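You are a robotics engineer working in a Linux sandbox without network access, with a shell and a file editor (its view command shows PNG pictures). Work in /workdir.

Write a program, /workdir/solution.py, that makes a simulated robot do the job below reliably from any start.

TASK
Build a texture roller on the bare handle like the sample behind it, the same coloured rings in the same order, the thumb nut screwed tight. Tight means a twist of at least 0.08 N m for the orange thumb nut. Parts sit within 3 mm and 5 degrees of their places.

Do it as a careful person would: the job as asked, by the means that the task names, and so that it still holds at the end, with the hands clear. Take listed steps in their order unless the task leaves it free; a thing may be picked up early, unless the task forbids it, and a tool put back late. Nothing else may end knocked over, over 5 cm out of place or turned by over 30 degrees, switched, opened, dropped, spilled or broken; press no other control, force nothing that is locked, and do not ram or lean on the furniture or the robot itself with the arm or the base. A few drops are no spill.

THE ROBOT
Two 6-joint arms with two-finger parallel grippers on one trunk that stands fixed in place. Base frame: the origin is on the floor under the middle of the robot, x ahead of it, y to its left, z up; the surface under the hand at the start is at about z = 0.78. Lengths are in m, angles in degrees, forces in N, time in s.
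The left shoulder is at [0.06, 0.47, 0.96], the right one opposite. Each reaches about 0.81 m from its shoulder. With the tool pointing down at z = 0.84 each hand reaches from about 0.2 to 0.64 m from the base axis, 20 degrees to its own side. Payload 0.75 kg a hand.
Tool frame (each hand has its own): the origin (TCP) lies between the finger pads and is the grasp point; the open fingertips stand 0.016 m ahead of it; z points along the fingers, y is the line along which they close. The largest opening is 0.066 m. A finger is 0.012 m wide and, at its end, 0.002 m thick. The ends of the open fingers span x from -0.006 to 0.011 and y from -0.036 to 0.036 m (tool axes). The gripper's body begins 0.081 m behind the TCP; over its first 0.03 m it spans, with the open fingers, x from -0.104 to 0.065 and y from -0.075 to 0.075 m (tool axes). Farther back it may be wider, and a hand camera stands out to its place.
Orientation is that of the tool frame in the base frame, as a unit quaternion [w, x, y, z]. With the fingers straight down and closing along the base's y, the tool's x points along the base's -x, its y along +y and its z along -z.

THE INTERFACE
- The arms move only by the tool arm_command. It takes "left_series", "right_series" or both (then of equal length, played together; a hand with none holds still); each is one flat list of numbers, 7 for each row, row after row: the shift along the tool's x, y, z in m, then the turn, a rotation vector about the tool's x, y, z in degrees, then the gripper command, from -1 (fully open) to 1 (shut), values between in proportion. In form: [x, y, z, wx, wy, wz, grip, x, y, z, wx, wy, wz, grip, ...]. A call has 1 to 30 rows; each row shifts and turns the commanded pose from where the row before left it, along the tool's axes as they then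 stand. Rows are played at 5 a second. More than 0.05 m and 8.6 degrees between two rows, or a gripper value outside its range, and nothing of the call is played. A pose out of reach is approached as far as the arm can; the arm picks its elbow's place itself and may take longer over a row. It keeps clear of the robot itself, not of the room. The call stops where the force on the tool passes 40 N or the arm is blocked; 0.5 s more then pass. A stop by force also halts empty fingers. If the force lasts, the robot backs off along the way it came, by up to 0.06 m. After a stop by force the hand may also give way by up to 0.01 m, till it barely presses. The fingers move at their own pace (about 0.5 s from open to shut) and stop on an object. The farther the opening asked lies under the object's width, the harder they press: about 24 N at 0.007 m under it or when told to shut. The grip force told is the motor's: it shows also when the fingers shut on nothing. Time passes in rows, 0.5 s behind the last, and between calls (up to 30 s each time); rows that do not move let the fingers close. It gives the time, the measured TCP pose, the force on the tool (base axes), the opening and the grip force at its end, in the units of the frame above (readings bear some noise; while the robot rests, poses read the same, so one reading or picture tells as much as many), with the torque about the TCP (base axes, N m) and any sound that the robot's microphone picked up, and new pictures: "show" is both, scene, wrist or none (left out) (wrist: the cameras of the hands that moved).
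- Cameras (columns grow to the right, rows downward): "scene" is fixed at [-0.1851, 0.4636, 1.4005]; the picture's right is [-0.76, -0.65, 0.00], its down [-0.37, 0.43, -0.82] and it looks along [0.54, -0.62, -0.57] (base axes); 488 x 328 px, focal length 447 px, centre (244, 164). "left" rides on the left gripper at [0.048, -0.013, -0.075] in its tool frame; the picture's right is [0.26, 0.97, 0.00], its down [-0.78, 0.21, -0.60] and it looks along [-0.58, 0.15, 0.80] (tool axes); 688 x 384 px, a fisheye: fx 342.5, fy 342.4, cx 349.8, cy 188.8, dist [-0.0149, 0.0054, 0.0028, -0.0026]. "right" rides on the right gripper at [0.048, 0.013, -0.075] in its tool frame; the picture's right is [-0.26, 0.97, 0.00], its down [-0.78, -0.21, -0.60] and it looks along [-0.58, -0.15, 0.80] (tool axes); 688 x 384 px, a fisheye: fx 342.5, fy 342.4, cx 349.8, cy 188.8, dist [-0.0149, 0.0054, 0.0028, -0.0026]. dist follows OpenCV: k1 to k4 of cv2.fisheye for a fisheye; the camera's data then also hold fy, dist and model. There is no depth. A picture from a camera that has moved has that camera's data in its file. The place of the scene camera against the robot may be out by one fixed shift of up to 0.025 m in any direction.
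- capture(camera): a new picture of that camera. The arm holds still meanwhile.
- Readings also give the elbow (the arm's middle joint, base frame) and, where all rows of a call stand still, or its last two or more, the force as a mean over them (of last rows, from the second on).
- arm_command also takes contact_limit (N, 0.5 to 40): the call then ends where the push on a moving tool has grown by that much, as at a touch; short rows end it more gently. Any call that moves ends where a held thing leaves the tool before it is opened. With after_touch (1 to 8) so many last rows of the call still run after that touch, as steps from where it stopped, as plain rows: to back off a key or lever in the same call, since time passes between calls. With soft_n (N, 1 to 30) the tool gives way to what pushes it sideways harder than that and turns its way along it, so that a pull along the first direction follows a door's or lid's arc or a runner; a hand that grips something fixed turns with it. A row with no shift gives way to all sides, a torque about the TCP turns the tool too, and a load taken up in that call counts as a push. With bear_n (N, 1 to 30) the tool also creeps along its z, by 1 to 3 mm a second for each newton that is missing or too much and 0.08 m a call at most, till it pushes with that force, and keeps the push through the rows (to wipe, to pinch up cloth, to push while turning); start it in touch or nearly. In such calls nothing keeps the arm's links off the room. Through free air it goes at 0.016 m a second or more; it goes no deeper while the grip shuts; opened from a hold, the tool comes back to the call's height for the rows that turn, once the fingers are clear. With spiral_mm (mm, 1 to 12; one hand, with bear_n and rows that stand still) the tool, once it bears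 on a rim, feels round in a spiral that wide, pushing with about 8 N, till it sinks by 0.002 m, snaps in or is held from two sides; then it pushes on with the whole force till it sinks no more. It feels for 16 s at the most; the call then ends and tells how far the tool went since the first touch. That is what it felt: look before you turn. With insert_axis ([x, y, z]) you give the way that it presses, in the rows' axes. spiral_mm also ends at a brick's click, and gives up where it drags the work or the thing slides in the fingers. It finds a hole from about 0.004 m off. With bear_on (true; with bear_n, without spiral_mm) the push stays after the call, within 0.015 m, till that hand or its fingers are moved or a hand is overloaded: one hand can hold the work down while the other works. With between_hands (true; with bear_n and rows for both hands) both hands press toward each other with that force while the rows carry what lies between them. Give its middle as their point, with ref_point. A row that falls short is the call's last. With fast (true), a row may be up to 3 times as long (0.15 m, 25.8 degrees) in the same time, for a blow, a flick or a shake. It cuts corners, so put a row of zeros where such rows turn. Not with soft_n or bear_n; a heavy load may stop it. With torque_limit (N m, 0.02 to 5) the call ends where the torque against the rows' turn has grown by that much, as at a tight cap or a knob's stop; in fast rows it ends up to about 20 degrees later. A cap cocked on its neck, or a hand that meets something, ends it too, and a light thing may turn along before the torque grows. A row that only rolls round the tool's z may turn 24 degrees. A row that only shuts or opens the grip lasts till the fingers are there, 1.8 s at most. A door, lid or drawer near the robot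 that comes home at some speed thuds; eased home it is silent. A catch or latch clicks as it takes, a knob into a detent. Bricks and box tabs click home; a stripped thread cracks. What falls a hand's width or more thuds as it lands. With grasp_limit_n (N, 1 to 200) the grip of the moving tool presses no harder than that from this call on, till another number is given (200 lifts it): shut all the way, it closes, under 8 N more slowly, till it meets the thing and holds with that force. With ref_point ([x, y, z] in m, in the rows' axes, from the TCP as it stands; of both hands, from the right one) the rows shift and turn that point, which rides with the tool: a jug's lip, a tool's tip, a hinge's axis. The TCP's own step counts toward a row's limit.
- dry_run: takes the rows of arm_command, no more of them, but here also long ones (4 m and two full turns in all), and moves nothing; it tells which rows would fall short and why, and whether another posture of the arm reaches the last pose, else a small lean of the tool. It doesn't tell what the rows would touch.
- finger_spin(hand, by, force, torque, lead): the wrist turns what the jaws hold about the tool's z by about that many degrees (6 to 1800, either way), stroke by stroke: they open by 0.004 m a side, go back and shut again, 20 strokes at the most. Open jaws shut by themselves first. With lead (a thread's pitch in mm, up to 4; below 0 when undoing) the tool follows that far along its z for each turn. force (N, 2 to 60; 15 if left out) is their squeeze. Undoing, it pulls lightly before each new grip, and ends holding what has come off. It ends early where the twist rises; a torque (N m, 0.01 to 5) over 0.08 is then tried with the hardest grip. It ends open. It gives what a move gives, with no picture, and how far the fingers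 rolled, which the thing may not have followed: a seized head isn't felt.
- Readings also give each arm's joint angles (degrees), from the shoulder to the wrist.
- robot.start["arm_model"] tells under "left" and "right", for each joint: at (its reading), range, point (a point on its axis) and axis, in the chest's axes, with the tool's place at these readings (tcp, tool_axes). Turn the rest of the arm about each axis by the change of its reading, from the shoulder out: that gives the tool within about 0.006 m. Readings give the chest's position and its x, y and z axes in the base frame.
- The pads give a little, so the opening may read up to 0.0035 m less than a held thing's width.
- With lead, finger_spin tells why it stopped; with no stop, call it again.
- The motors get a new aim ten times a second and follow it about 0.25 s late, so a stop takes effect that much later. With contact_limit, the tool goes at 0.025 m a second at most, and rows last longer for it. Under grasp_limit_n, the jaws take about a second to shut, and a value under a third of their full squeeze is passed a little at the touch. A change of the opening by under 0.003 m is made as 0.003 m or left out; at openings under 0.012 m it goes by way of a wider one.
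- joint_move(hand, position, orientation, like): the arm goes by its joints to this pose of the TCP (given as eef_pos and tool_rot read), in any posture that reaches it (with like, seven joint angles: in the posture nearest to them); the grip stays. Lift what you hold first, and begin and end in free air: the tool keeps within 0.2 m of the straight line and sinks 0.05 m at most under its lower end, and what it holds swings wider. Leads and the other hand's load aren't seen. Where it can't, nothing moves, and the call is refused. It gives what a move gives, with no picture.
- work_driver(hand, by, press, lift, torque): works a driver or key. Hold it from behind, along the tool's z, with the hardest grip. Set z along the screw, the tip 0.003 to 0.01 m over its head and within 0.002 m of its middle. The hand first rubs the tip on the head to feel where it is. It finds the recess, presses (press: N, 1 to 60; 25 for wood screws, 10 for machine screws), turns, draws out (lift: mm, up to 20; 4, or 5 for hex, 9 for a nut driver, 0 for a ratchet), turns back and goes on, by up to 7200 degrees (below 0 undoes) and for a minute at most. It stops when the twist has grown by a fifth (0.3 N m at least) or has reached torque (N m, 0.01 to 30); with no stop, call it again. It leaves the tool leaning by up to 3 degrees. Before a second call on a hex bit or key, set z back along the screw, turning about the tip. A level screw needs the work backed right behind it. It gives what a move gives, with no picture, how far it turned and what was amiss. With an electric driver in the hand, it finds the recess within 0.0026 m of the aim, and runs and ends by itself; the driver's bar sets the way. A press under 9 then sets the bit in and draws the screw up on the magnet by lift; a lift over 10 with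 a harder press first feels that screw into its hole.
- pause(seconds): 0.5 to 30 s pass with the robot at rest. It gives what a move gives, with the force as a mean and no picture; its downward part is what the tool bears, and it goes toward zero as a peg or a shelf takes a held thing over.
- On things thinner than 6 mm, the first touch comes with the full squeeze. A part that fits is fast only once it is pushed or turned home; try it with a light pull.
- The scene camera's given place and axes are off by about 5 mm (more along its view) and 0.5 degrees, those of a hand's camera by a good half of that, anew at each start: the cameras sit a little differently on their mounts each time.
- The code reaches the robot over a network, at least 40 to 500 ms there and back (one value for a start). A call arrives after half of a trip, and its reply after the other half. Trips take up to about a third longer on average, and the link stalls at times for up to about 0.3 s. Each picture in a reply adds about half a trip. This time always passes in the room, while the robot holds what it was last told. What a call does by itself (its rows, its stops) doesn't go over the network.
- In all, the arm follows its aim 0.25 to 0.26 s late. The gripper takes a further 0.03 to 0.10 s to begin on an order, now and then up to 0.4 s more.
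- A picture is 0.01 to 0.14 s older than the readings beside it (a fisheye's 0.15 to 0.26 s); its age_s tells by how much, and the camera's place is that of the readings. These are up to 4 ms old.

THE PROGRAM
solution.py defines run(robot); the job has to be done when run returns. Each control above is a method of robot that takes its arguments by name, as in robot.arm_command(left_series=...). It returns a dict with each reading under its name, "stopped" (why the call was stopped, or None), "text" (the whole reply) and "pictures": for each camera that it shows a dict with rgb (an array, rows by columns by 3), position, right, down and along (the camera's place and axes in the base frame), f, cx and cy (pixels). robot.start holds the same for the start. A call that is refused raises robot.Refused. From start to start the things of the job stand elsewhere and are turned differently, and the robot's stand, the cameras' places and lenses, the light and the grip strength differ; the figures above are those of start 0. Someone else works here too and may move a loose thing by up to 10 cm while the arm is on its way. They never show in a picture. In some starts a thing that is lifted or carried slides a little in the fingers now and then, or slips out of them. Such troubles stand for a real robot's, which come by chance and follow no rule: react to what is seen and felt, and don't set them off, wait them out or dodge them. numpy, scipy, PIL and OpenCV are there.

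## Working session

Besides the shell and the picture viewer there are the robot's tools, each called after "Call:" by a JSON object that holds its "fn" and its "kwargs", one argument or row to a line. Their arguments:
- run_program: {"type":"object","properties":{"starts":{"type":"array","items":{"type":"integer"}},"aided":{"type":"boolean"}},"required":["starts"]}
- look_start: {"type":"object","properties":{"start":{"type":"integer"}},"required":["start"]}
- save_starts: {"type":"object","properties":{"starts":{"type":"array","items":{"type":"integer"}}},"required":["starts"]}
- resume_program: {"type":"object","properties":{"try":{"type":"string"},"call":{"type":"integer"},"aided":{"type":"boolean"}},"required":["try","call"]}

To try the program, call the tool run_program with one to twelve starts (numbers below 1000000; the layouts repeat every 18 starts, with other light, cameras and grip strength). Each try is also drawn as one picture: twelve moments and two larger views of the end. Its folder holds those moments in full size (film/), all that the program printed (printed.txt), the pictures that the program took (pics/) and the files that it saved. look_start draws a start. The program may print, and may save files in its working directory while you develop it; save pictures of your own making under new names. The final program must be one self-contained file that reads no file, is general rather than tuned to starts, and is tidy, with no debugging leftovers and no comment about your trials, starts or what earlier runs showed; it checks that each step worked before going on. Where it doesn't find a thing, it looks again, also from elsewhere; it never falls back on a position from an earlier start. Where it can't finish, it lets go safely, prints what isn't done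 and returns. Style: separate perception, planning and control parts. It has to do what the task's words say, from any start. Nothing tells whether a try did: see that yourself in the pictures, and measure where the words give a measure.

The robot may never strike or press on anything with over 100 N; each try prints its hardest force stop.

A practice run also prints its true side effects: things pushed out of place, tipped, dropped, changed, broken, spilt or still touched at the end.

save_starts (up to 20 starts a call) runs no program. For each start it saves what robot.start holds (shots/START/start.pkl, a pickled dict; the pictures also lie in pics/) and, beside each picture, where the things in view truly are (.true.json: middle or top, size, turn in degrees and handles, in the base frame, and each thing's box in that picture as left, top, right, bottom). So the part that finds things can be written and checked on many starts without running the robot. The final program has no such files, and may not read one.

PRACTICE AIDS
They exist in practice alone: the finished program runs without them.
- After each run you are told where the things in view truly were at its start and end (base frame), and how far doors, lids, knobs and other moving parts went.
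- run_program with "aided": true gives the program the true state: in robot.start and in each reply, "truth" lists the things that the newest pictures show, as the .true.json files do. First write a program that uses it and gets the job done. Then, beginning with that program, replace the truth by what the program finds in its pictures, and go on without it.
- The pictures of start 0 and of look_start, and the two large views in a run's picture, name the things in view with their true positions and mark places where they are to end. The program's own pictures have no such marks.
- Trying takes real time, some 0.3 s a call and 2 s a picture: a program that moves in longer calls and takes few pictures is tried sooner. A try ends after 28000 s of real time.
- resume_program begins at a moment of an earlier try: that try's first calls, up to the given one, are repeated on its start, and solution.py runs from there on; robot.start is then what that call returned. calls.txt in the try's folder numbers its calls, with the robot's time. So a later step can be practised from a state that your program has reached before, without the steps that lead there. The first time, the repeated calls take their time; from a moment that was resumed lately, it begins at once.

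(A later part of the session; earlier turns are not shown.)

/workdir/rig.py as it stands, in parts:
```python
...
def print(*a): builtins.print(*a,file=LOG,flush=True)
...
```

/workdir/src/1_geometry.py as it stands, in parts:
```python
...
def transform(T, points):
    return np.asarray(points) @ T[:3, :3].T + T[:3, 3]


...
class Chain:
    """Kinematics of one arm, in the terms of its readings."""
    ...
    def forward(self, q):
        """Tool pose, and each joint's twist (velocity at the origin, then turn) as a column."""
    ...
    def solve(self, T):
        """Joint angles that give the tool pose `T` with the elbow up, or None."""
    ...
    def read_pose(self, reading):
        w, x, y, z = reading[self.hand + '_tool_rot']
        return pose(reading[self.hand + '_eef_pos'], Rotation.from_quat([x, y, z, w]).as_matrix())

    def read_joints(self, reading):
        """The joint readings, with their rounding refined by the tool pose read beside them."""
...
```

View /workdir/v/m.jpg

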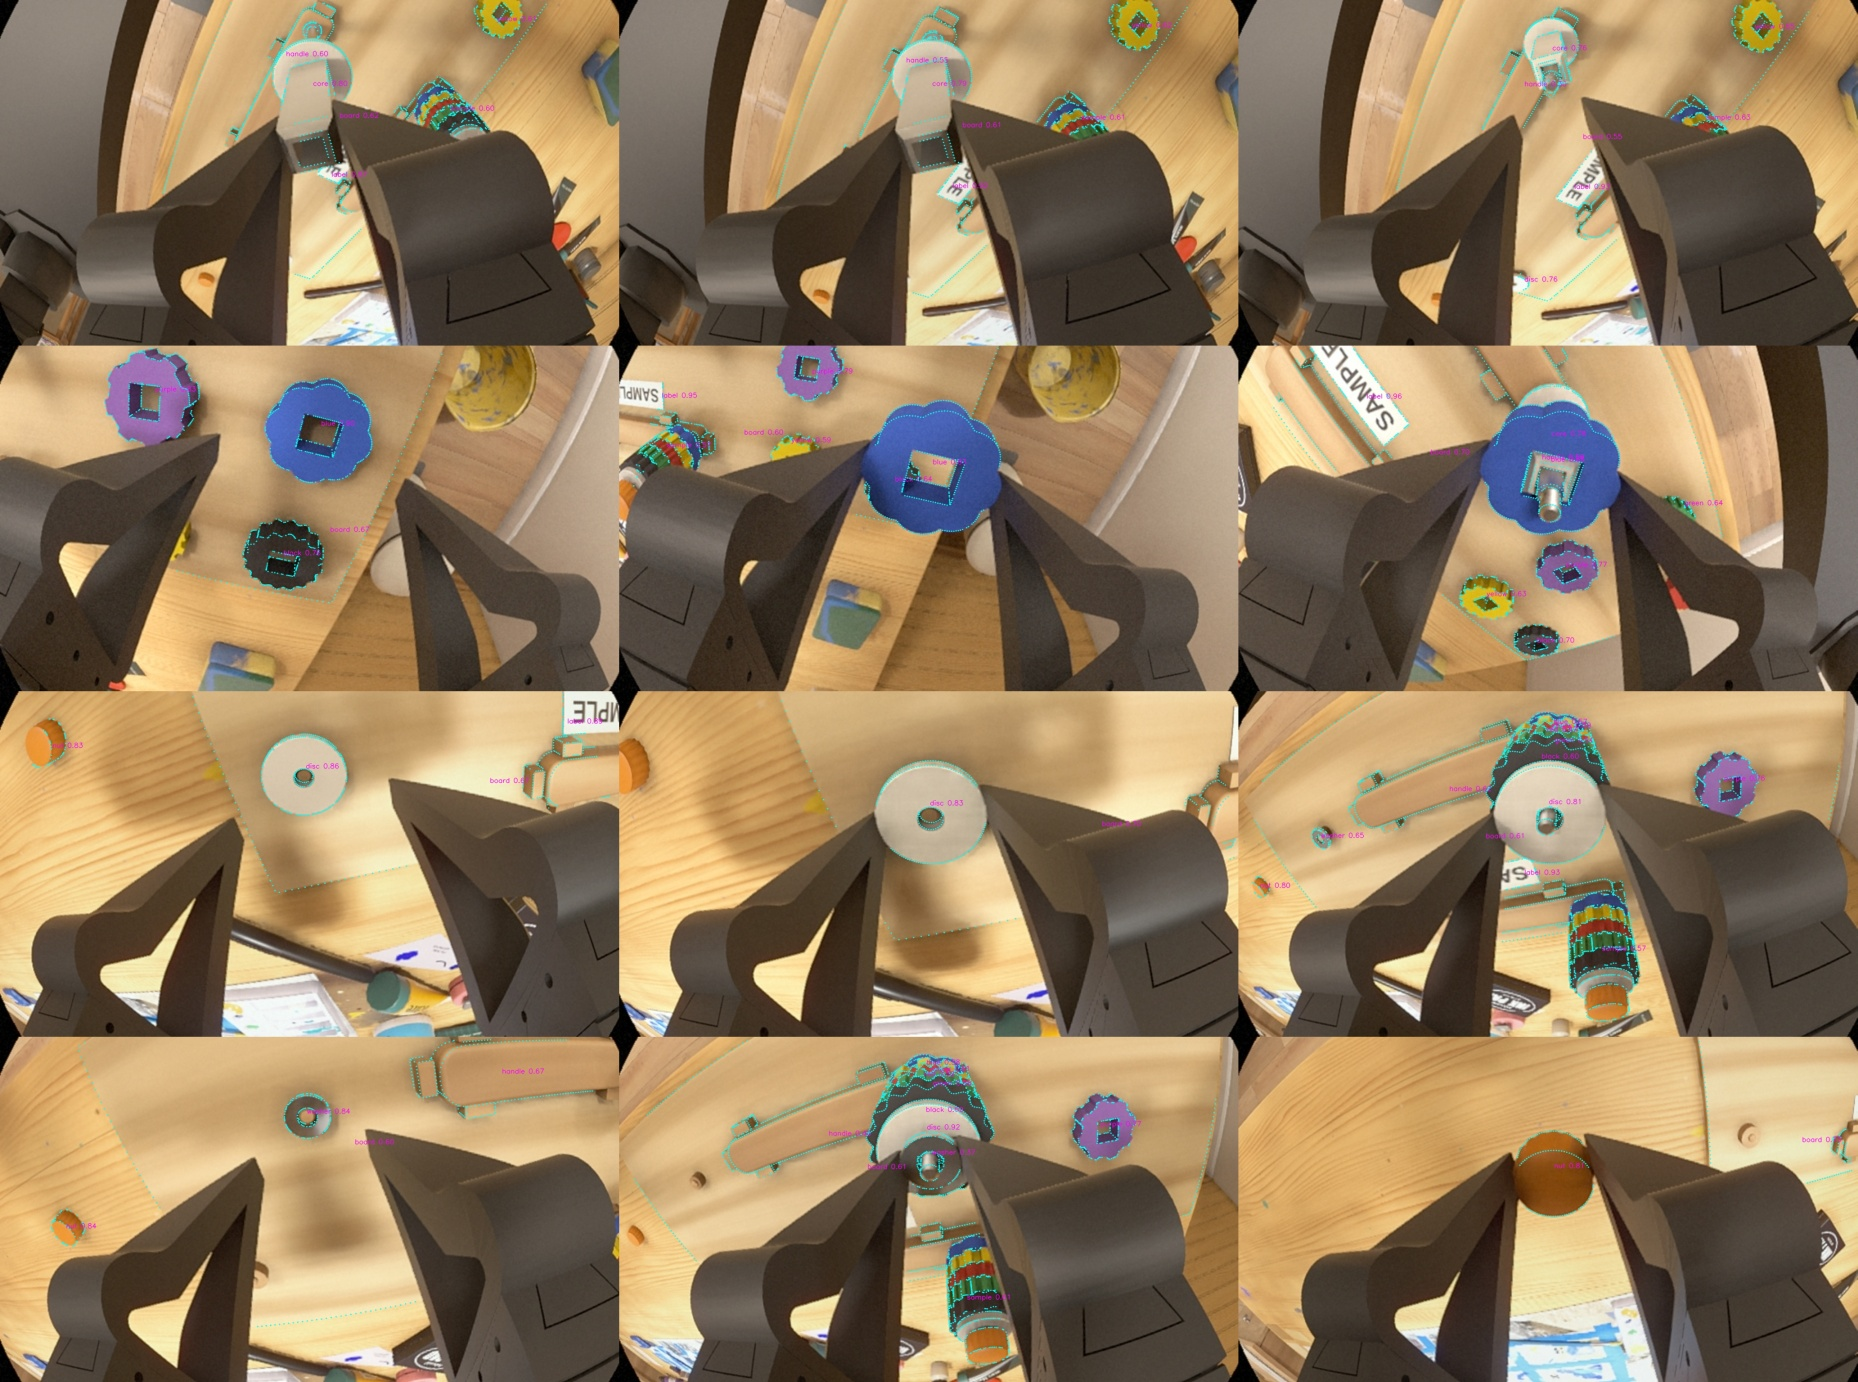

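```bash
cd /workdir; export OMP_NUM_THREADS=1; python - <<'E'
from dev import *
st=pickle.load(open('shots/0/start.pkl','rb'))
for h in HANDS:
    c=Chain(st,h);print(h,c.limits/DEG,c.home/DEG,c.shoulder,c.wrist,c.span,c.roll_sense);print(c.points,c.axes)
    q=c.read_joints(st);print(q/DEG, c.solve(c.read_pose(st))/DEG)
rng=np.random.default_rng(0)
c=Chain(st,'left');t0=time.time();n=0;bad=0
for i in range(500):
    q=np.radians([rng.uniform(0,80),rng.uniform(0,70),rng.uniform(20,110),rng.uniform(-50,50),rng.uniform(25,115),rng.uniform(-170,170)])
    T=c.forward(q)[0]
    if T[2,2]>-.5: continue
    n+=1;s=c.solve(T)
    if s is None or np.abs(s-q).max()>1e-3: bad+=1;print(q/DEG,None if s is None else s/DEG)
print(n,bad,(time.time()-t0)/n)
for s in range(18):
    st=pickle.load(open(f'shots/{s}/start.pkl','rb'));print(s,st['chest position'],Chain(st,'left').shoulder,Chain(st,'right').shoulder,st['left_eef_pos'],st['right_eef_pos'])
E
cat runs/011_start0/log.txt | head -80
```

```text
left [[-175.  175.]
 [-104.   70.]
 [   2.  178.]
 [-175.  175.]
 [-105.  126.]
 [-175.  175.]] [ 62.98  32.45  44.89   0.05 103.7   62.67] [0.06 0.47 0.96] [-0.   0.  -0.2] 0.5999281170267381 -1.0
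[[0.06 0.47 0.91]
 [0.06 0.47 0.96]
 [0.16 0.28 1.18]
 [0.24 0.11 1.23]
 [0.29 0.02 1.25]
 [0.29 0.02 1.14]] [[ 0.    0.   -1.  ]
 [ 0.89  0.45  0.  ]
 [ 0.89  0.45  0.  ]
 [-0.44  0.87 -0.22]
 [ 0.89  0.45 -0.  ]
 [ 0.01 -0.02  1.  ]]
[ 62.98  32.44  44.92   0.08 103.69  62.68] [ 63.    32.44  44.93   0.03 103.68  62.62]
right [[-175.  175.]
 [-104.   70.]
 [   2.  178.]
 [-175.  175.]
 [-105.  126.]
 [-175.  175.]] [ 37.44  -6.03  86.58   0.08 100.24  37.29] [ 0.06 -0.47  0.96] [-0.  -0.  -0.2] 0.5999912353594398 1.0
[[ 0.06 -0.47  0.91]
 [ 0.06 -0.47  0.96]
 [ 0.08 -0.45  1.26]
 [ 0.24 -0.33  1.3 ]
 [ 0.32 -0.27  1.31]
 [ 0.32 -0.27  1.21]] [[ 0.    0.    1.  ]
 [-0.61  0.79  0.  ]
 [-0.61  0.79  0.  ]
 [ 0.78  0.6   0.16]
 [-0.61  0.79  0.  ]
 [-0.01 -0.01 -1.  ]]
[ 37.4   -6.04  86.62   0.1  100.21  37.29] [ 37.4   -6.12  86.72   0.1  100.1   37.25]
[ 50.96  18.89  23.69 -48.35  98.19 140.34] None
[ 23.98  29.59  22.55 -37.57  85.36  50.04] None
[ 74.19  67.75  21.32  36.36 113.31 155.45] None
[ 32.52  63.7   23.88  32.27  62.38 112.13] None
[ 52.41  63.96  25.87  33.5   59.36 -59.31] None
[ 71.74  40.83  23.62  21.15  76.21 110.83] None
[  41.59   29.87   23.66  -30.6   110.05 -114.73] None
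[ 34.24  59.01  27.32  37.52 109.75 -80.97] None
[  9.22  46.84  20.59 -31.72  62.88 -41.35] None
[ 21.9   65.66  22.27 -31.52  46.77  78.91] None
[ 68.12  62.23  26.8  -49.06  51.35 -33.75] None
[49.33 65.5  25.54  4.53 45.   68.76] None
[ 52.6   42.51  22.86  -0.2   54.78 -51.88] None
[  11.38   13.55   21.37   18.83  114.07 -138.86] None
[ 78.66  67.32  20.27 -42.22  86.1  -95.87] None
[ 39.13   7.95  23.02 -15.18 100.3  -10.14] None
[ 26.25  33.47  22.47 -35.31  98.29  59.77] None
[   5.     39.1    21.65   -7.16   62.38 -140.95] None
[  1.31  67.63  21.21   2.74  63.85 -80.96] None
[ 46.11  65.38  24.07  47.62  65.93 118.78] None
[ 63.26  53.33  25.83 -25.28 108.58  12.05] None
[ 34.2   57.76  23.96   3.36  88.36 -11.39] None
368 22 0.0011366851951764977
0 [-0.0, -0.0, 0.9601] [0.06 0.47 0.96] [ 0.06 -0.47  0.96] [0.2871, 0.0242, 1.0473] [0.3147, -0.2749, 1.114]
1 [0.0, -0.0, 0.96] [0.06 0.47 0.96] [ 0.06 -0.47  0.96] [0.3337, 0.1147, 1.0025] [0.4151, -0.2254, 1.0026]
2 [-0.0001, -0.0, 0.9598] [0.06 0.47 0.96] [ 0.06 -0.47  0.96] [0.2727, 0.0968, 1.0672] [0.3109, -0.1663, 1.0973]
3 [-0.0, 0.0001, 0.9602] [0.06 0.47 0.96] [ 0.06 -0.47  0.96] [0.3517, 0.0203, 1.0007] [0.3685, -0.3355, 1.1005]
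4 [0.0001, -0.0001, 0.9599] [0.06 0.47 0.96] [ 0.06 -0.47  0.96] [0.3334, 0.1157, 1.0024] [0.3283, -0.1288, 1.0031]
5 [0.0001, 0.0001, 0.96] [0.06 0.47 0.96] [ 0.06 -0.47  0.96] [0.3603, 0.6717, 0.9928] [0.3134, -0.1635, 1.093]
6 [0.0002, -0.0002, 0.9599] [0.06 0.47 0.96] [ 0.06 -0.47  0.96] [0.3488, 0.0469, 1.0014] [0.389, -0.3742, 1.0603]
7 [-0.0001, -0.0, 0.96] [0.06 0.47 0.96] [ 0.06 -0.47  0.96] [0.3376, 0.1031, 1.0025] [0.3565, -0.2175, 1.0552]
8 [-0.0001, 0.0001, 0.96] [0.06 0.47 0.96] [ 0.06 -0.47  0.96] [0.2648, 0.1165, 1.0707] [0.2805, -0.0649, 1.0427]
9 [-0.0002, -0.0, 0.9601] [0.06 0.47 0.96] [ 0.06 -0.47  0.96] [0.285, 0.0437, 1.0566] [0.368, -0.1956, 1.0031]
10 [-0.0002, -0.0, 0.9602] [0.06 0.47 0.96] [ 0.06 -0.47  0.96] [0.3438, 0.0766, 1.0261] [0.328, -0.259, 1.076]
11 [-0.0, 0.0001, 0.96] [0.06 0.47 0.96] [ 0.06 -0.47  0.96] [0.328, 0.131, 1.0531] [0.3271, -0.1313, 1.0025]
12 [0.0001, -0.0001, 0.9599] [0.06 0.47 0.96] [ 0.06 -0.47  0.96] [0.282, 0.0635, 1.0512] [0.3189, -0.151, 1.0349]
13 [0.0001, 0.0001, 0.96] [0.06 0.47 0.96] [ 0.06 -0.47  0.96] [0.33, 0.1256, 1.0024] [0.2625, -0.1191, 1.0768]
14 [-0.0001, -0.0001, 0.96] [0.06 0.47 0.96] [ 0.06 -0.47  0.96] [0.33, 0.1255, 1.0495] [0.3259, -0.1355, 1.0377]
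15 [-0.0001, -0.0, 0.9601] [0.06 0.47 0.96] [ 0.06 -0.47  0.96] [0.3228, 0.143, 1.0023] [0.3274, -0.1318, 1.0576]
16 [-0.0001, -0.0001, 0.9598] [0.06 0.47 0.96] [ 0.06 -0.47  0.96] [0.3338, 0.1158, 1.0371] [0.2669, -0.1105, 1.0855]
17 [-0.0, -0.0001, 0.9601] [0.06 0.47 0.96] [ 0.06 -0.47  0.96] [0.334, 0.1125, 1.0523] [0.4227, -0.3093, 1.0626]
centre 3 [-0.24 -0.47 -1.47 -0.32 -0.04 -0.  ] [-0.04  0.05 97.23] nut [0.317, 0.014, 0.894] yaw -28.0 tilt 0 z [0.887, 0.901] handle [0.316, -0.053, 0.84] yaw -90.0 tilt 0 z [0.789, 0.891]
 tcp [317.52  15.37 906.7 ] cmd-read [-0.96  0.52  0.31  0.21  0.38  0.21] F [3.1, 4.6, 3.4] M [-0.26, 0.03, 0.04] w 0.037 0.1 t 354.7
    q7 147.88889830470256 [-0.21, 0.06, 0.05] [-1.1, -4.1, 0.9] None 359.9
 turned [-0.07  0.04 96.85] nut [0.317, 0.014, 0.893] yaw 32.0 tilt 0 z [0.886, 0.9] handle [0.317, -0.053, 0.84] yaw -91.0 tilt 0 z [0.789, 0.891]
centre 3 [-0.1   0.12  2.01  0.1  -0.08 -0.  ] [-0.19 -0.08 96.73] nut [0.317, 0.014, 0.893] yaw 32.0 tilt 0 z [0.886, 0.9] handle [0.317, -0.053, 0.84] yaw -91.0 tilt 0 z [0.789, 0.891]
 tcp [317.65  15.16 902.71] cmd-read [-3.99  0.61  4.71  0.39 -0.17  0.31] F [4.0, 5.5, 0.7] M [0.1, 0.08, 0.0] w 0.037 0.0 t 368.5
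    q7 150.20096750417184 [-0.03, 0.01, 0.03] [-0.1, -0.7, 0.6] None 373.3
 turned [-0.2  -0.11 95.62] nut [0.317, 0.014, 0.893] yaw 94.0 tilt 0 z [0.886, 0.9] handle [0.317, -0.054, 0.84] yaw -90.0 tilt 0 z [0.789, 0.891]
centre 3 [ 0.33  0.25  2.56  0.06 -0.13 -0.  ] [-0.28 -0.12 95.59] nut [0.317, 0.014, 0.893] yaw 94.0 tilt 0 z [0.886, 0.9] handle [0.317, -0.054, 0.84] yaw -90.0 tilt 0 z [0.789, 0.891]
 tcp [317.14  14.7  901.  ] cmd-read [-1.44  0.8   6.5   0.93 -0.09  0.16] F [2.3, 5.6, 1.8] M [-0.27, 0.03, 0.01] w 0.037 0.1 t 382.2
    q7 149.39972767053635 [0.01, 0.05, -0.02] [0.6, -0.6, 0.2] None 387.4
 turned [-0.29 -0.19 94.41] nut [0.317, 0.014, 0.892] yaw 155.0 tilt 0 z [0.885, 0.899] handle [0.317, -0.054, 0.84] yaw -90.0 tilt 0 z [0.789, 0.891]
centre 0 [-0.17 -0.14  2.38  0.07 -0.23  0.  ] [-0.38 -0.12 94.54] nut [0.317, 0.014, 0.892] yaw 155.0 tilt 0 z [0.885, 0.899] handle [0.317, -0.054, 0.84] yaw -90.0 tilt 0 z [0.789, 0.891]
 tcp [317.4   14.83 900.13] cmd-read [-1.94  0.3   7.    0.68 -0.04  0.51] F [4.7, 9.0, 1.1] M [-0.14, 0.19, -0.01] w 0.037 0.1 t 392.7
    q7 149.58658446902254 [-0.04, 0.16, 0.0] [0.3, -1.6, 0.8] None 398.4
 turned [-0.38 -0.22 93.48] nut [0.317, 0.014, 0.891] yaw -143.0 tilt 0 z [0.884, 0.898] handle [0.317, -0.053, 0.84] yaw -90.0 tilt 0 z [0.789, 0.891]
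centre 0 [-0.2  -0.16  0.05 -0.05 -0.19  0.  ] [-0.45 -0.13 93.63] nut [0.317, 0.014, 0.891] yaw -143.0 tilt 0 z [0.884, 0.898] handle [0.317, -0.053, 0.84] yaw -90.0 tilt 0 z [0.789, 0.891]
 tcp [317.52  15.2  901.54] cmd-read [-1.54  0.1   5.3   0.68 -0.05  0.45] F [-2.7, -3.1, -0.5] M [0.04, -0.04, -0.01] w 0.0368 0.1 t 403.8
    q7 149.78548780086743 [-0.04, 0.19, 0.05] [0.1, -3.8, 0.2] None 409.6
 turned [-0.49 -0.2  92.67] nut [0.317, 0.014, 0.89] yaw -82.0 tilt 0 z [0.883, 0.897] handle [0.317, -0.053, 0.84] yaw -91.0 tilt 0 z [0.789, 0.891]
centre 0 [ 0.32  0.38  0.89  0.03 -0.35  0.  ] [-0.58 -0.08 92.84] nut [0.317, 0.014, 0.89] yaw -82.0 tilt 0 z [0.883, 0.897] handle [0.317, -0.053, 0.84] yaw -91.0 tilt 0 z [0.789, 0.891]
 tcp [317.61  14.51 899.91] cmd-read [-1.84  0.9   7.1   0.85 -0.24  0.69] F [1.2, 1.9, -0.8] M [0.03, -0.01, -0.01] w 0.0366 0.0 t 414.9
    q7 149.88584117459916 [0.29, -0.08, -0.03] [-6.8, -11.4, 1.2] None 420.2
 turned [-0.54 -0.18 91.58] nut [0.317, 0.014, 0.889] yaw -20.0 tilt 0 z [0.882, 0.896] handle [0.316, -0.054, 0.84] yaw -90.0 tilt 0 z [0.789, 0.891]
centre 6 [-0.31  0.15  3.17  0.1  -0.03 -0.  ] [-0.59 -0.07 91.81] nut [0.317, 0.014, 0.889] yaw -20.0 tilt 0 z [0.882, 0.896] handle [0.316, -0.054, 0.84] yaw -90.0 tilt 0 z [0.789, 0.891]
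 tcp [317.73  14.26 896.59] cmd-read [-1.04  0.38 10.3   1.27 -0.61  0.44] F [-3.6, -5.0, -3.8] M [0.21, -0.06, -0.04] w 0.0366 0.0 t 432.1
    q7 149.8948723421929 [0.23, -0.22, 0.02] [-0.8, -1.5, 0.3] None 437.3
 turned [-0.62 -0.12 90.84] nut [0.317, 0.014, 0.888] yaw 42.0 tilt 0 z [0.881, 0.895] handle [0.316, -0.054, 0.84] yaw -90.0 tilt 0 z [0.789, 0.891]
KEEP near time 442.1
centre 6 [-0.05 -0.56 -0.42  0.21 -0.05 -0.  ] [-0.62 -0.01 91.03] nut [0.317, 0.014, 0.888] yaw 42.0 tilt 0 z [0.881, 0.895] handle [0.316, -0.054, 0.84] yaw -90.0 tilt 0 z [0.789, 0.891]
 tcp [315.21  16.12 899.28] cmd-read [-3.93  1.59  1.59  0.49  0.04  0.38] F [-6.7, -13.1, -0.9] M [0.25, -0.02, 0.0] w 0.0374 0.1 t 448.6
0 -98.0 [-3.79  1.48  1.69  0.53  0.08 -0.11] [-0.03, 0.05, 0.06] 0.025 None [] nut [0.317, 0.015, 0.889] yaw 40.0 tilt 0 z [0.881, 0.896]  0.84] yaw -90.0 tilt 0 z [0.789, 0.891]
1 -95.9 [-3.85  1.48  1.7   0.48  0.13 -0.13] [-0.08, 0.05, 0.04] 0.025 None [] nut [0.317, 0.015, 0.888] yaw 38.0 tilt 0 z [0.881, 0.896]  0.84] yaw -90.0 tilt 0 z [0.789, 0.891]
2 -93.9 [-3.81  1.47  1.7   0.4   0.06 -0.02] [-0.06, 0.1, 0.01] 0.025 None [] nut [0.317, 0.015, 0.888] yaw 36.0 tilt 0 z [0.881, 0.896]  0.84] yaw -90.0 tilt 0 z [0.789, 0.891]
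3 -91.9 [-3.86  1.47  1.8   0.35  0.11 -0.12] [-0.06, 0.08, 0.02] 0.025 None [] nut [0.317, 0.015, 0.888] yaw 34.0 tilt 0 z [0.881, 0.896]  0.84] yaw -90.0 tilt 0 z [0.789, 0.891]
4 -89.7 [-3.61  1.36  1.9   0.38  0.01  0.12] [0.04, -0.03, 0.03] 0.025 None [] nut [0.317, 0.015, 0.888] yaw 32.0 tilt 0 z [0.881, 0.896]  0.84] yaw -90.0 tilt 0 z [0.789, 0.891]
5 -87.7 [-3.66  1.25  1.91  0.32  0.06  0.16] [-0.16, 0.14, 0.07] 0.025 None [] nut [0.317, 0.015, 0.888] yaw 30.0 tilt 0 z [0.881, 0.896]  0.84] yaw -90.0 tilt 0 z [0.789, 0.891]
6 -85.7 [-3.7   1.24  1.91  0.38  0.07  0.19] [-0.18, 0.16, 0.04] 0.025 None [] nut [0.317, 0.015, 0.888] yaw 28.0 tilt 0 z [0.881, 0.895]  0.84] yaw -90.0 tilt 0 z [0.789, 0.891]
7 -83.7 [-3.74  1.13  1.91  0.32  0.12  0.12] [-0.22, 0.17, 0.1] 0.025 None [] nut [0.317, 0.015, 0.888] yaw 26.0 tilt 0 z [0.881, 0.895]  0.84] yaw -90.0 tilt 0 z [0.789, 0.891]
8 -81.7 [-3.68  1.21  1.91  0.27  0.18  0.04] [-0.23, 0.21, 0.08] 0.025 None [] nut [0.317, 0.015, 0.888] yaw 24.0 tilt 0 z [0.881, 0.895]  0.84] yaw -90.0 tilt 0 z [0.789, 0.891]
9 -79.8 [-3.71  1.29  1.91  0.18  0.12 -0.04] [-0.27, 0.15, 0.05] 0.025 None [] nut [0.317, 0.015, 0.888] yaw 22.0 tilt 0 z [0.881, 0.895]  0.84] yaw -90.0 tilt 0 z [0.789, 0.891]
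10 -77.7 [-3.95  1.37  1.61  0.23  0.13  0.07] [-0.06, 0.04, 0.04] 0.025 None [] nut [0.317, 0.015, 0.888] yaw 20.0 tilt 0 z [0.881, 0.895]  0.84] yaw -90.0 tilt 0 z [0.789, 0.891]
11 -75.9 [-3.88  1.45  1.61  0.28  0.14 -0.08] [0.32, -0.22, 0.02] 0.025 None [] nut [0.317, 0.015, 0.888] yaw 18.0 tilt 0 z [0.881, 0.895]  0.84] yaw -90.0 tilt 0 z [0.789, 0.891]
12 -73.7 [-3.9   1.32  1.61  0.19  0.08  0.03] [-0.1, 0.02, 0.06] 0.025 None [] nut [0.317, 0.015, 0.888] yaw 16.0 tilt 0 z [0.881, 0.895]  0.84] yaw -90.0 tilt 0 z [0.789, 0.891]
13 -71.8 [-3.93  1.29  1.61  0.28  0.19  0.03] [-0.23, 0.18, 0.04] 0.025 None [] nut [0.317, 0.015, 0.888] yaw 14.0 tilt 0 z [0.881, 0.895]  0.84] yaw -90.0 tilt 0 z [0.789, 0.891]
14 -69.9 [-3.95  1.46  1.61  0.23  0.25 -0.11] [0.21, -0.04, 0.03] 0.025 None [] nut [0.317, 0.015, 0.888] yaw 12.0 tilt 0 z [0.881, 0.895]  0.84] yaw -90.0 tilt 0 z [0.789, 0.891]
15 -67.6 [-3.87  1.43  1.61  0.24  0.14  0.19] [0.01, 0.04, 0.04] 0.025 None [] nut [0.317, 0.015, 0.888] yaw 10.0 tilt 0 z [0.881, 0.895]  0.84] yaw -90.0 tilt 0 z [0.789, 0.891]
16 -65.6 [-3.88  1.49  1.61  0.19  0.18  0.25] [0.14, -0.08, -0.03] 0.025 None [] nut [0.317, 0.015, 0.888] yaw 8.0 tilt 0 z [0.881, 0.895]  0.84] yaw -90.0 tilt 0 z [0.789, 0.891]
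17 -63.8 [-3.8   1.45  1.61  0.34  0.13  0.14] [0.25, -0.24, 0.06] 0.025 None [] nut [0.317, 0.015, 0.888] yaw 6.0 tilt 0 z [0.881, 0.895]  0.84] yaw -90.0 tilt 0 z [0.789, 0.891]
18 -61.8 [-3.81  1.11  1.6   0.28  0.19 -0.01] [-0.19, 0.17, 0.04] 0.025 None [] nut [0.317, 0.015, 0.888] yaw 4.0 tilt 0 z [0.881, 0.895]  0.84] yaw -90.0 tilt 0 z [0.789, 0.891]
19 -59.9 [-3.82  1.07  1.6   0.23  0.23 -0.  ] [-0.23, 0.1, 0.05] 0.025 None [] nut [0.317, 0.015, 0.888] yaw 2.0 tilt 0 z [0.881, 0.895]  0.84] yaw -90.0 tilt 0 z [0.789, 0.891]
20 -57.7 [-3.83  1.12  1.6   0.32  0.07  0.09] [-0.17, 0.11, 0.07] 0.025 None [] nut [0.317, 0.015, 0.888] yaw 0.0 tilt 0 z [0.881, 0.895]  0.84] yaw -90.0 tilt 0 z [0.789, 0.891]
21 -55.7 [-3.74  1.17  1.6   0.42  0.15  0.2 ] [-0.14, 0.12, 0.09] 0.025 None [] nut [0.317, 0.015, 0.888] yaw -2.0 tilt 0 z [0.881, 0.895]  0.84] yaw -90.0 tilt 0 z [0.789, 0.891]
22 -54.0 [-3.84  1.11  1.6   0.26  0.27 -0.24] [-0.3, 0.16, 0.08] 0.025 None [] nut [0.317, 0.015, 0.888] yaw -4.0 tilt 0 z [0.881, 0.895]  0.84] yaw -90.0 tilt 0 z [0.789, 0.891]
23 -52.2 [-3.85  1.25  1.59  0.33  0.1  -0.34] [0.22, -0.1, 0.06] 0.025 None [] nut [0.317, 0.015, 0.888] yaw -5.0 tilt 0 z [0.881, 0.895]  0.84] yaw -90.0 tilt 0 z [0.789, 0.891]
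24 -50.0 [-3.85  1.19  1.99  0.45  0.17 -0.11] [-0.31, 0.16, 0.09] 0.025 None [] nut [0.317, 0.015, 0.888] yaw -8.0 tilt 0 z [0.881, 0.895]  0.84] yaw -90.0 tilt 0 z [0.789, 0.891]
25 -48.2 [-3.85  1.13  1.98  0.32  0.13 -0.29] [-0.25, 0.16, 0.16] 0.025 None [] nut [0.317, 0.015, 0.888] yaw -9.0 tilt 0 z [0.881, 0.895]  0.84] yaw -90.0 tilt 0 z [0.789, 0.891]
26 -46.1 [-3.85  1.16  1.98  0.43  0.21 -0.23] [-0.3, 0.2, 0.13] 0.025 None [] nut [0.317, 0.015, 0.888] yaw -11.0 tilt 0 z [0.881, 0.895]  0.84] yaw -90.0 tilt 0 z [0.789, 0.891]
27 -44.5 [-3.85  1.19  1.98  0.27  0.34 -0.75] [-0.28, 0.18, 0.15] 0.025 None [] nut [0.317, 0.015, 0.888] yaw -13.0 tilt 0 z [0.881, 0.895]  0.84] yaw -90.0 tilt 0 z [0.789, 0.891]
28 -42.4 [-3.85  1.11  1.97  0.41  0.24 -0.63] [-0.21, 0.14, 0.15] 0.025 None [] nut [0.317, 0.015, 0.888] yaw -15.0 tilt 0 z [0.881, 0.895]  0.84] yaw -90.0 tilt 0 z [0.789, 0.891]
29 -40.5 [-4.15  1.03  1.77  0.28  0.2  -0.6 ] [-0.29, 0.18, 0.15] 0.025 None [] nut [0.317, 0.015, 0.888] yaw -17.0 tilt 0 z [0.881, 0.895]  0.84] yaw -90.0 tilt 0 z [0.789, 0.891]
30 -38.4 [-4.04  1.25  1.76  0.39  0.26 -0.56] [-0.19, 0.13, 0.17] 0.025 None [] nut [0.317, 0.015, 0.888] yaw -19.0 tilt 0 z [0.881, 0.895]  0.84] yaw -90.0 tilt 0 z [0.789, 0.891]
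31 -36.9 [-4.04  1.26  1.76  0.33  0.32 -1.02] [-0.24, 0.15, 0.17] 0.025 None [] nut [0.317, 0.015, 0.888] yaw -20.0 tilt 0 z [0.881, 0.895]  0.84] yaw -90.0 tilt 0 z [0.789, 0.891]
32 -34.8 [-4.14  1.37  1.75  0.36  0.29 -0.91] [0.28, -0.22, 0.18] 0.025 None [] nut [0.317, 0.015, 0.888] yaw -22.0 tilt 0 z [0.881, 0.895]  0.84] yaw -90.0 tilt 0 z [0.789, 0.891]
33 -32.7 [-4.13  1.38  1.75  0.32  0.33 -0.8 ] [0.26, -0.22, 0.15] 0.025 None [] nut [0.317, 0.015, 0.888] yaw -24.0 tilt 0 z [0.881, 0.895]  0.84] yaw -90.0 tilt 0 z [0.789, 0.891]
34 -30.8 [-4.03  1.38  1.84  0.42  0.22 -0.94] [0.25, -0.22, 0.17] 0.025 None [] nut [0.317, 0.015, 0.888] yaw -26.0 tilt 0 z [0.881, 0.895]  0.84] yaw -90.0 tilt 0 z [0.789, 0.891]
35 -28.5 [-4.12  0.88  1.84  0.3   0.34 -0.66] [-0.22, 0.1, 0.18] 0.025 None [] nut [0.317, 0.015, 0.888] yaw -27.0 tilt 0 z [0.881, 0.895]  0.84] yaw -90.0 tilt 0 z [0.789, 0.891]
36 -26.4 [-4.02  0.88  1.83  0.42  0.38 -0.55] [-0.2, 0.14, 0.15] 0.0248 None [] nut [0.317, 0.015, 0.888] yaw -27.0 tilt 0 z [0.881, 0.895]  0.84] yaw -90.0 tilt 0 z [0.789, 0.891]
37 -24.5 [-4.01  0.87  1.92  0.44  0.35 -0.69] [-0.27, 0.14, 0.16] 0.0246 None [] nut [0.317, 0.015, 0.888] yaw -27.0 tilt 0 z [0.881, 0.895]  0.84] yaw -90.0 tilt 0 z [0.789, 0.891]
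38 -22.2 [-3.81  0.96  1.92  0.55  0.22 -0.34] [-0.16, 0.12, 0.11] 0.0245 None [] nut [0.317, 0.015, 0.888] yaw -27.0 tilt 0 z [0.881, 0.895]  0.84] yaw -90.0 tilt 0 z [0.789, 0.891]
39 -20.6 [-3.91  0.74  1.91  0.49  0.27 -0.71] [-0.25, 0.17, 0.16] 0.0245 None [] nut [0.317, 0.015, 0.888] yaw -27.0 tilt 0 z [0.881, 0.895]  0.84] yaw -90.0 tilt 0 z [0.789, 0.891]
40 -18.4 [-4.3   0.52  2.1   0.37  0.4  -0.59] [-0.3, 0.19, 0.2] 0.0243 None [] nut [0.317, 0.015, 0.888] yaw -28.0 tilt 0 z [0.881, 0.895]  0.84] yaw -91.0 tilt 0 z [0.789, 0.891]
41 -17.2 [-3.9   0.8   2.1   0.46  0.45 -1.28] [0.26, -0.23, 0.23] 0.0243 None [] nut [0.317, 0.015, 0.888] yaw -28.0 tilt 0 z [0.881, 0.895]  0.84] yaw -91.0 tilt 0 z [0.789, 0.891]
42 -15.3 [-3.9   0.77  2.19  0.48  0.41 -1.49] [0.16, -0.2, 0.26] 0.0243 None [] nut [0.317, 0.015, 0.888] yaw -28.0 tilt 0 z [0.881, 0.895]  0.84] yaw -91.0 tilt 0 z [0.789, 0.891]
43 -13.9 [-3.8   0.84  2.18  0.41  0.47 -2.02] [0.2, -0.13, 0.36] 0.0243 None [] nut [0.317, 0.015, 0.888] yaw -29.0 tilt 0 z [0.881, 0.895]  0.84] yaw -91.0 tilt 0 z [0.789, 0.891]
44 -12.2 [-3.8   0.71  2.17  0.42  0.43 -2.31] [0.2, -0.18, 0.39] 0.0245 None [] nut [0.317, 0.015, 0.888] yaw -29.0 tilt 0 z [0.881, 0.896]  0.84] yaw -91.0 tilt 0 z [0.789, 0.891]
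45 -9.6 [-3.7   0.67  2.17  0.55  0.43 -1.67] [0.03, -0.08, 0.34] 0.0246 None [] nut [0.317, 0.015, 0.888] yaw -29.0 tilt 1 z [0.881, 0.896]  0.84] yaw -91.0 tilt 1 z [0.789, 0.891]
46 -7.6 [-3.81  0.73  2.26  0.5   0.47 -1.7 ] [0.2, -0.18, 0.29] 0.0248 None [] nut [0.317, 0.015, 0.888] yaw -29.0 tilt 0 z [0.881, 0.896]  0.84] yaw -91.0 tilt 1 z [0.789, 0.891]
47 -5.6 [-3.61  0.79  2.25  0.51  0.42 -1.79] [0.25, -0.14, 0.28] 0.025 None [] nut [0.316, 0.015, 0.888] yaw -29.0 tilt 1 z [0.881, 0.896]  0.84] yaw -91.0 tilt 1 z [0.789, 0.891]
48 -3.0 [-3.72  0.75  2.34  0.58  0.51 -1.21] [0.14, -0.21, 0.21] 0.025 None [] nut [0.317, 0.015, 0.888] yaw -29.0 tilt 1 z [0.881, 0.896]  0.84] yaw -91.0 tilt 1 z [0.789, 0.891]
```

```bash
cd /workdir; export OMP_NUM_THREADS=1; python - <<'E'
from dev import *
np.set_printoptions(precision=4)
st=pickle.load(open('shots/0/start.pkl','rb'))
c=Chain(st,'left')
print(c.points,c.axes,c.span)
for e in range(0,60,5):
    q=np.radians([50,40,e,0,90,0]);T=c.forward(q)[0]
    print(e,np.linalg.norm(transform(T,c.wrist)-c.shoulder))
E
```

```text
[[0.06   0.47   0.912 ]
 [0.06   0.47   0.9601]
 [0.1559 0.2818 1.1813]
 [0.2446 0.108  1.2252]
 [0.2889 0.0211 1.2471]
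 [0.288  0.0227 1.1424]] [[ 0.      0.     -1.    ]
 [ 0.8909  0.4543  0.    ]
 [ 0.8909  0.4543  0.    ]
 [-0.4432  0.8692 -0.2193]
 [ 0.891   0.4541 -0.0009]
 [ 0.009  -0.0157  0.9998]] 0.5999281170267381
0 0.6029281510754925
5 0.6049419709423512
10 0.605804357982981
15 0.6055136701309268
20 0.604070460883044
25 0.6014774782491777
30 0.5977396595376693
35 0.5928641219873275
40 0.5868601492650043
45 0.5797391738565005
50 0.5715147553871859
55 0.5622025549175534
```

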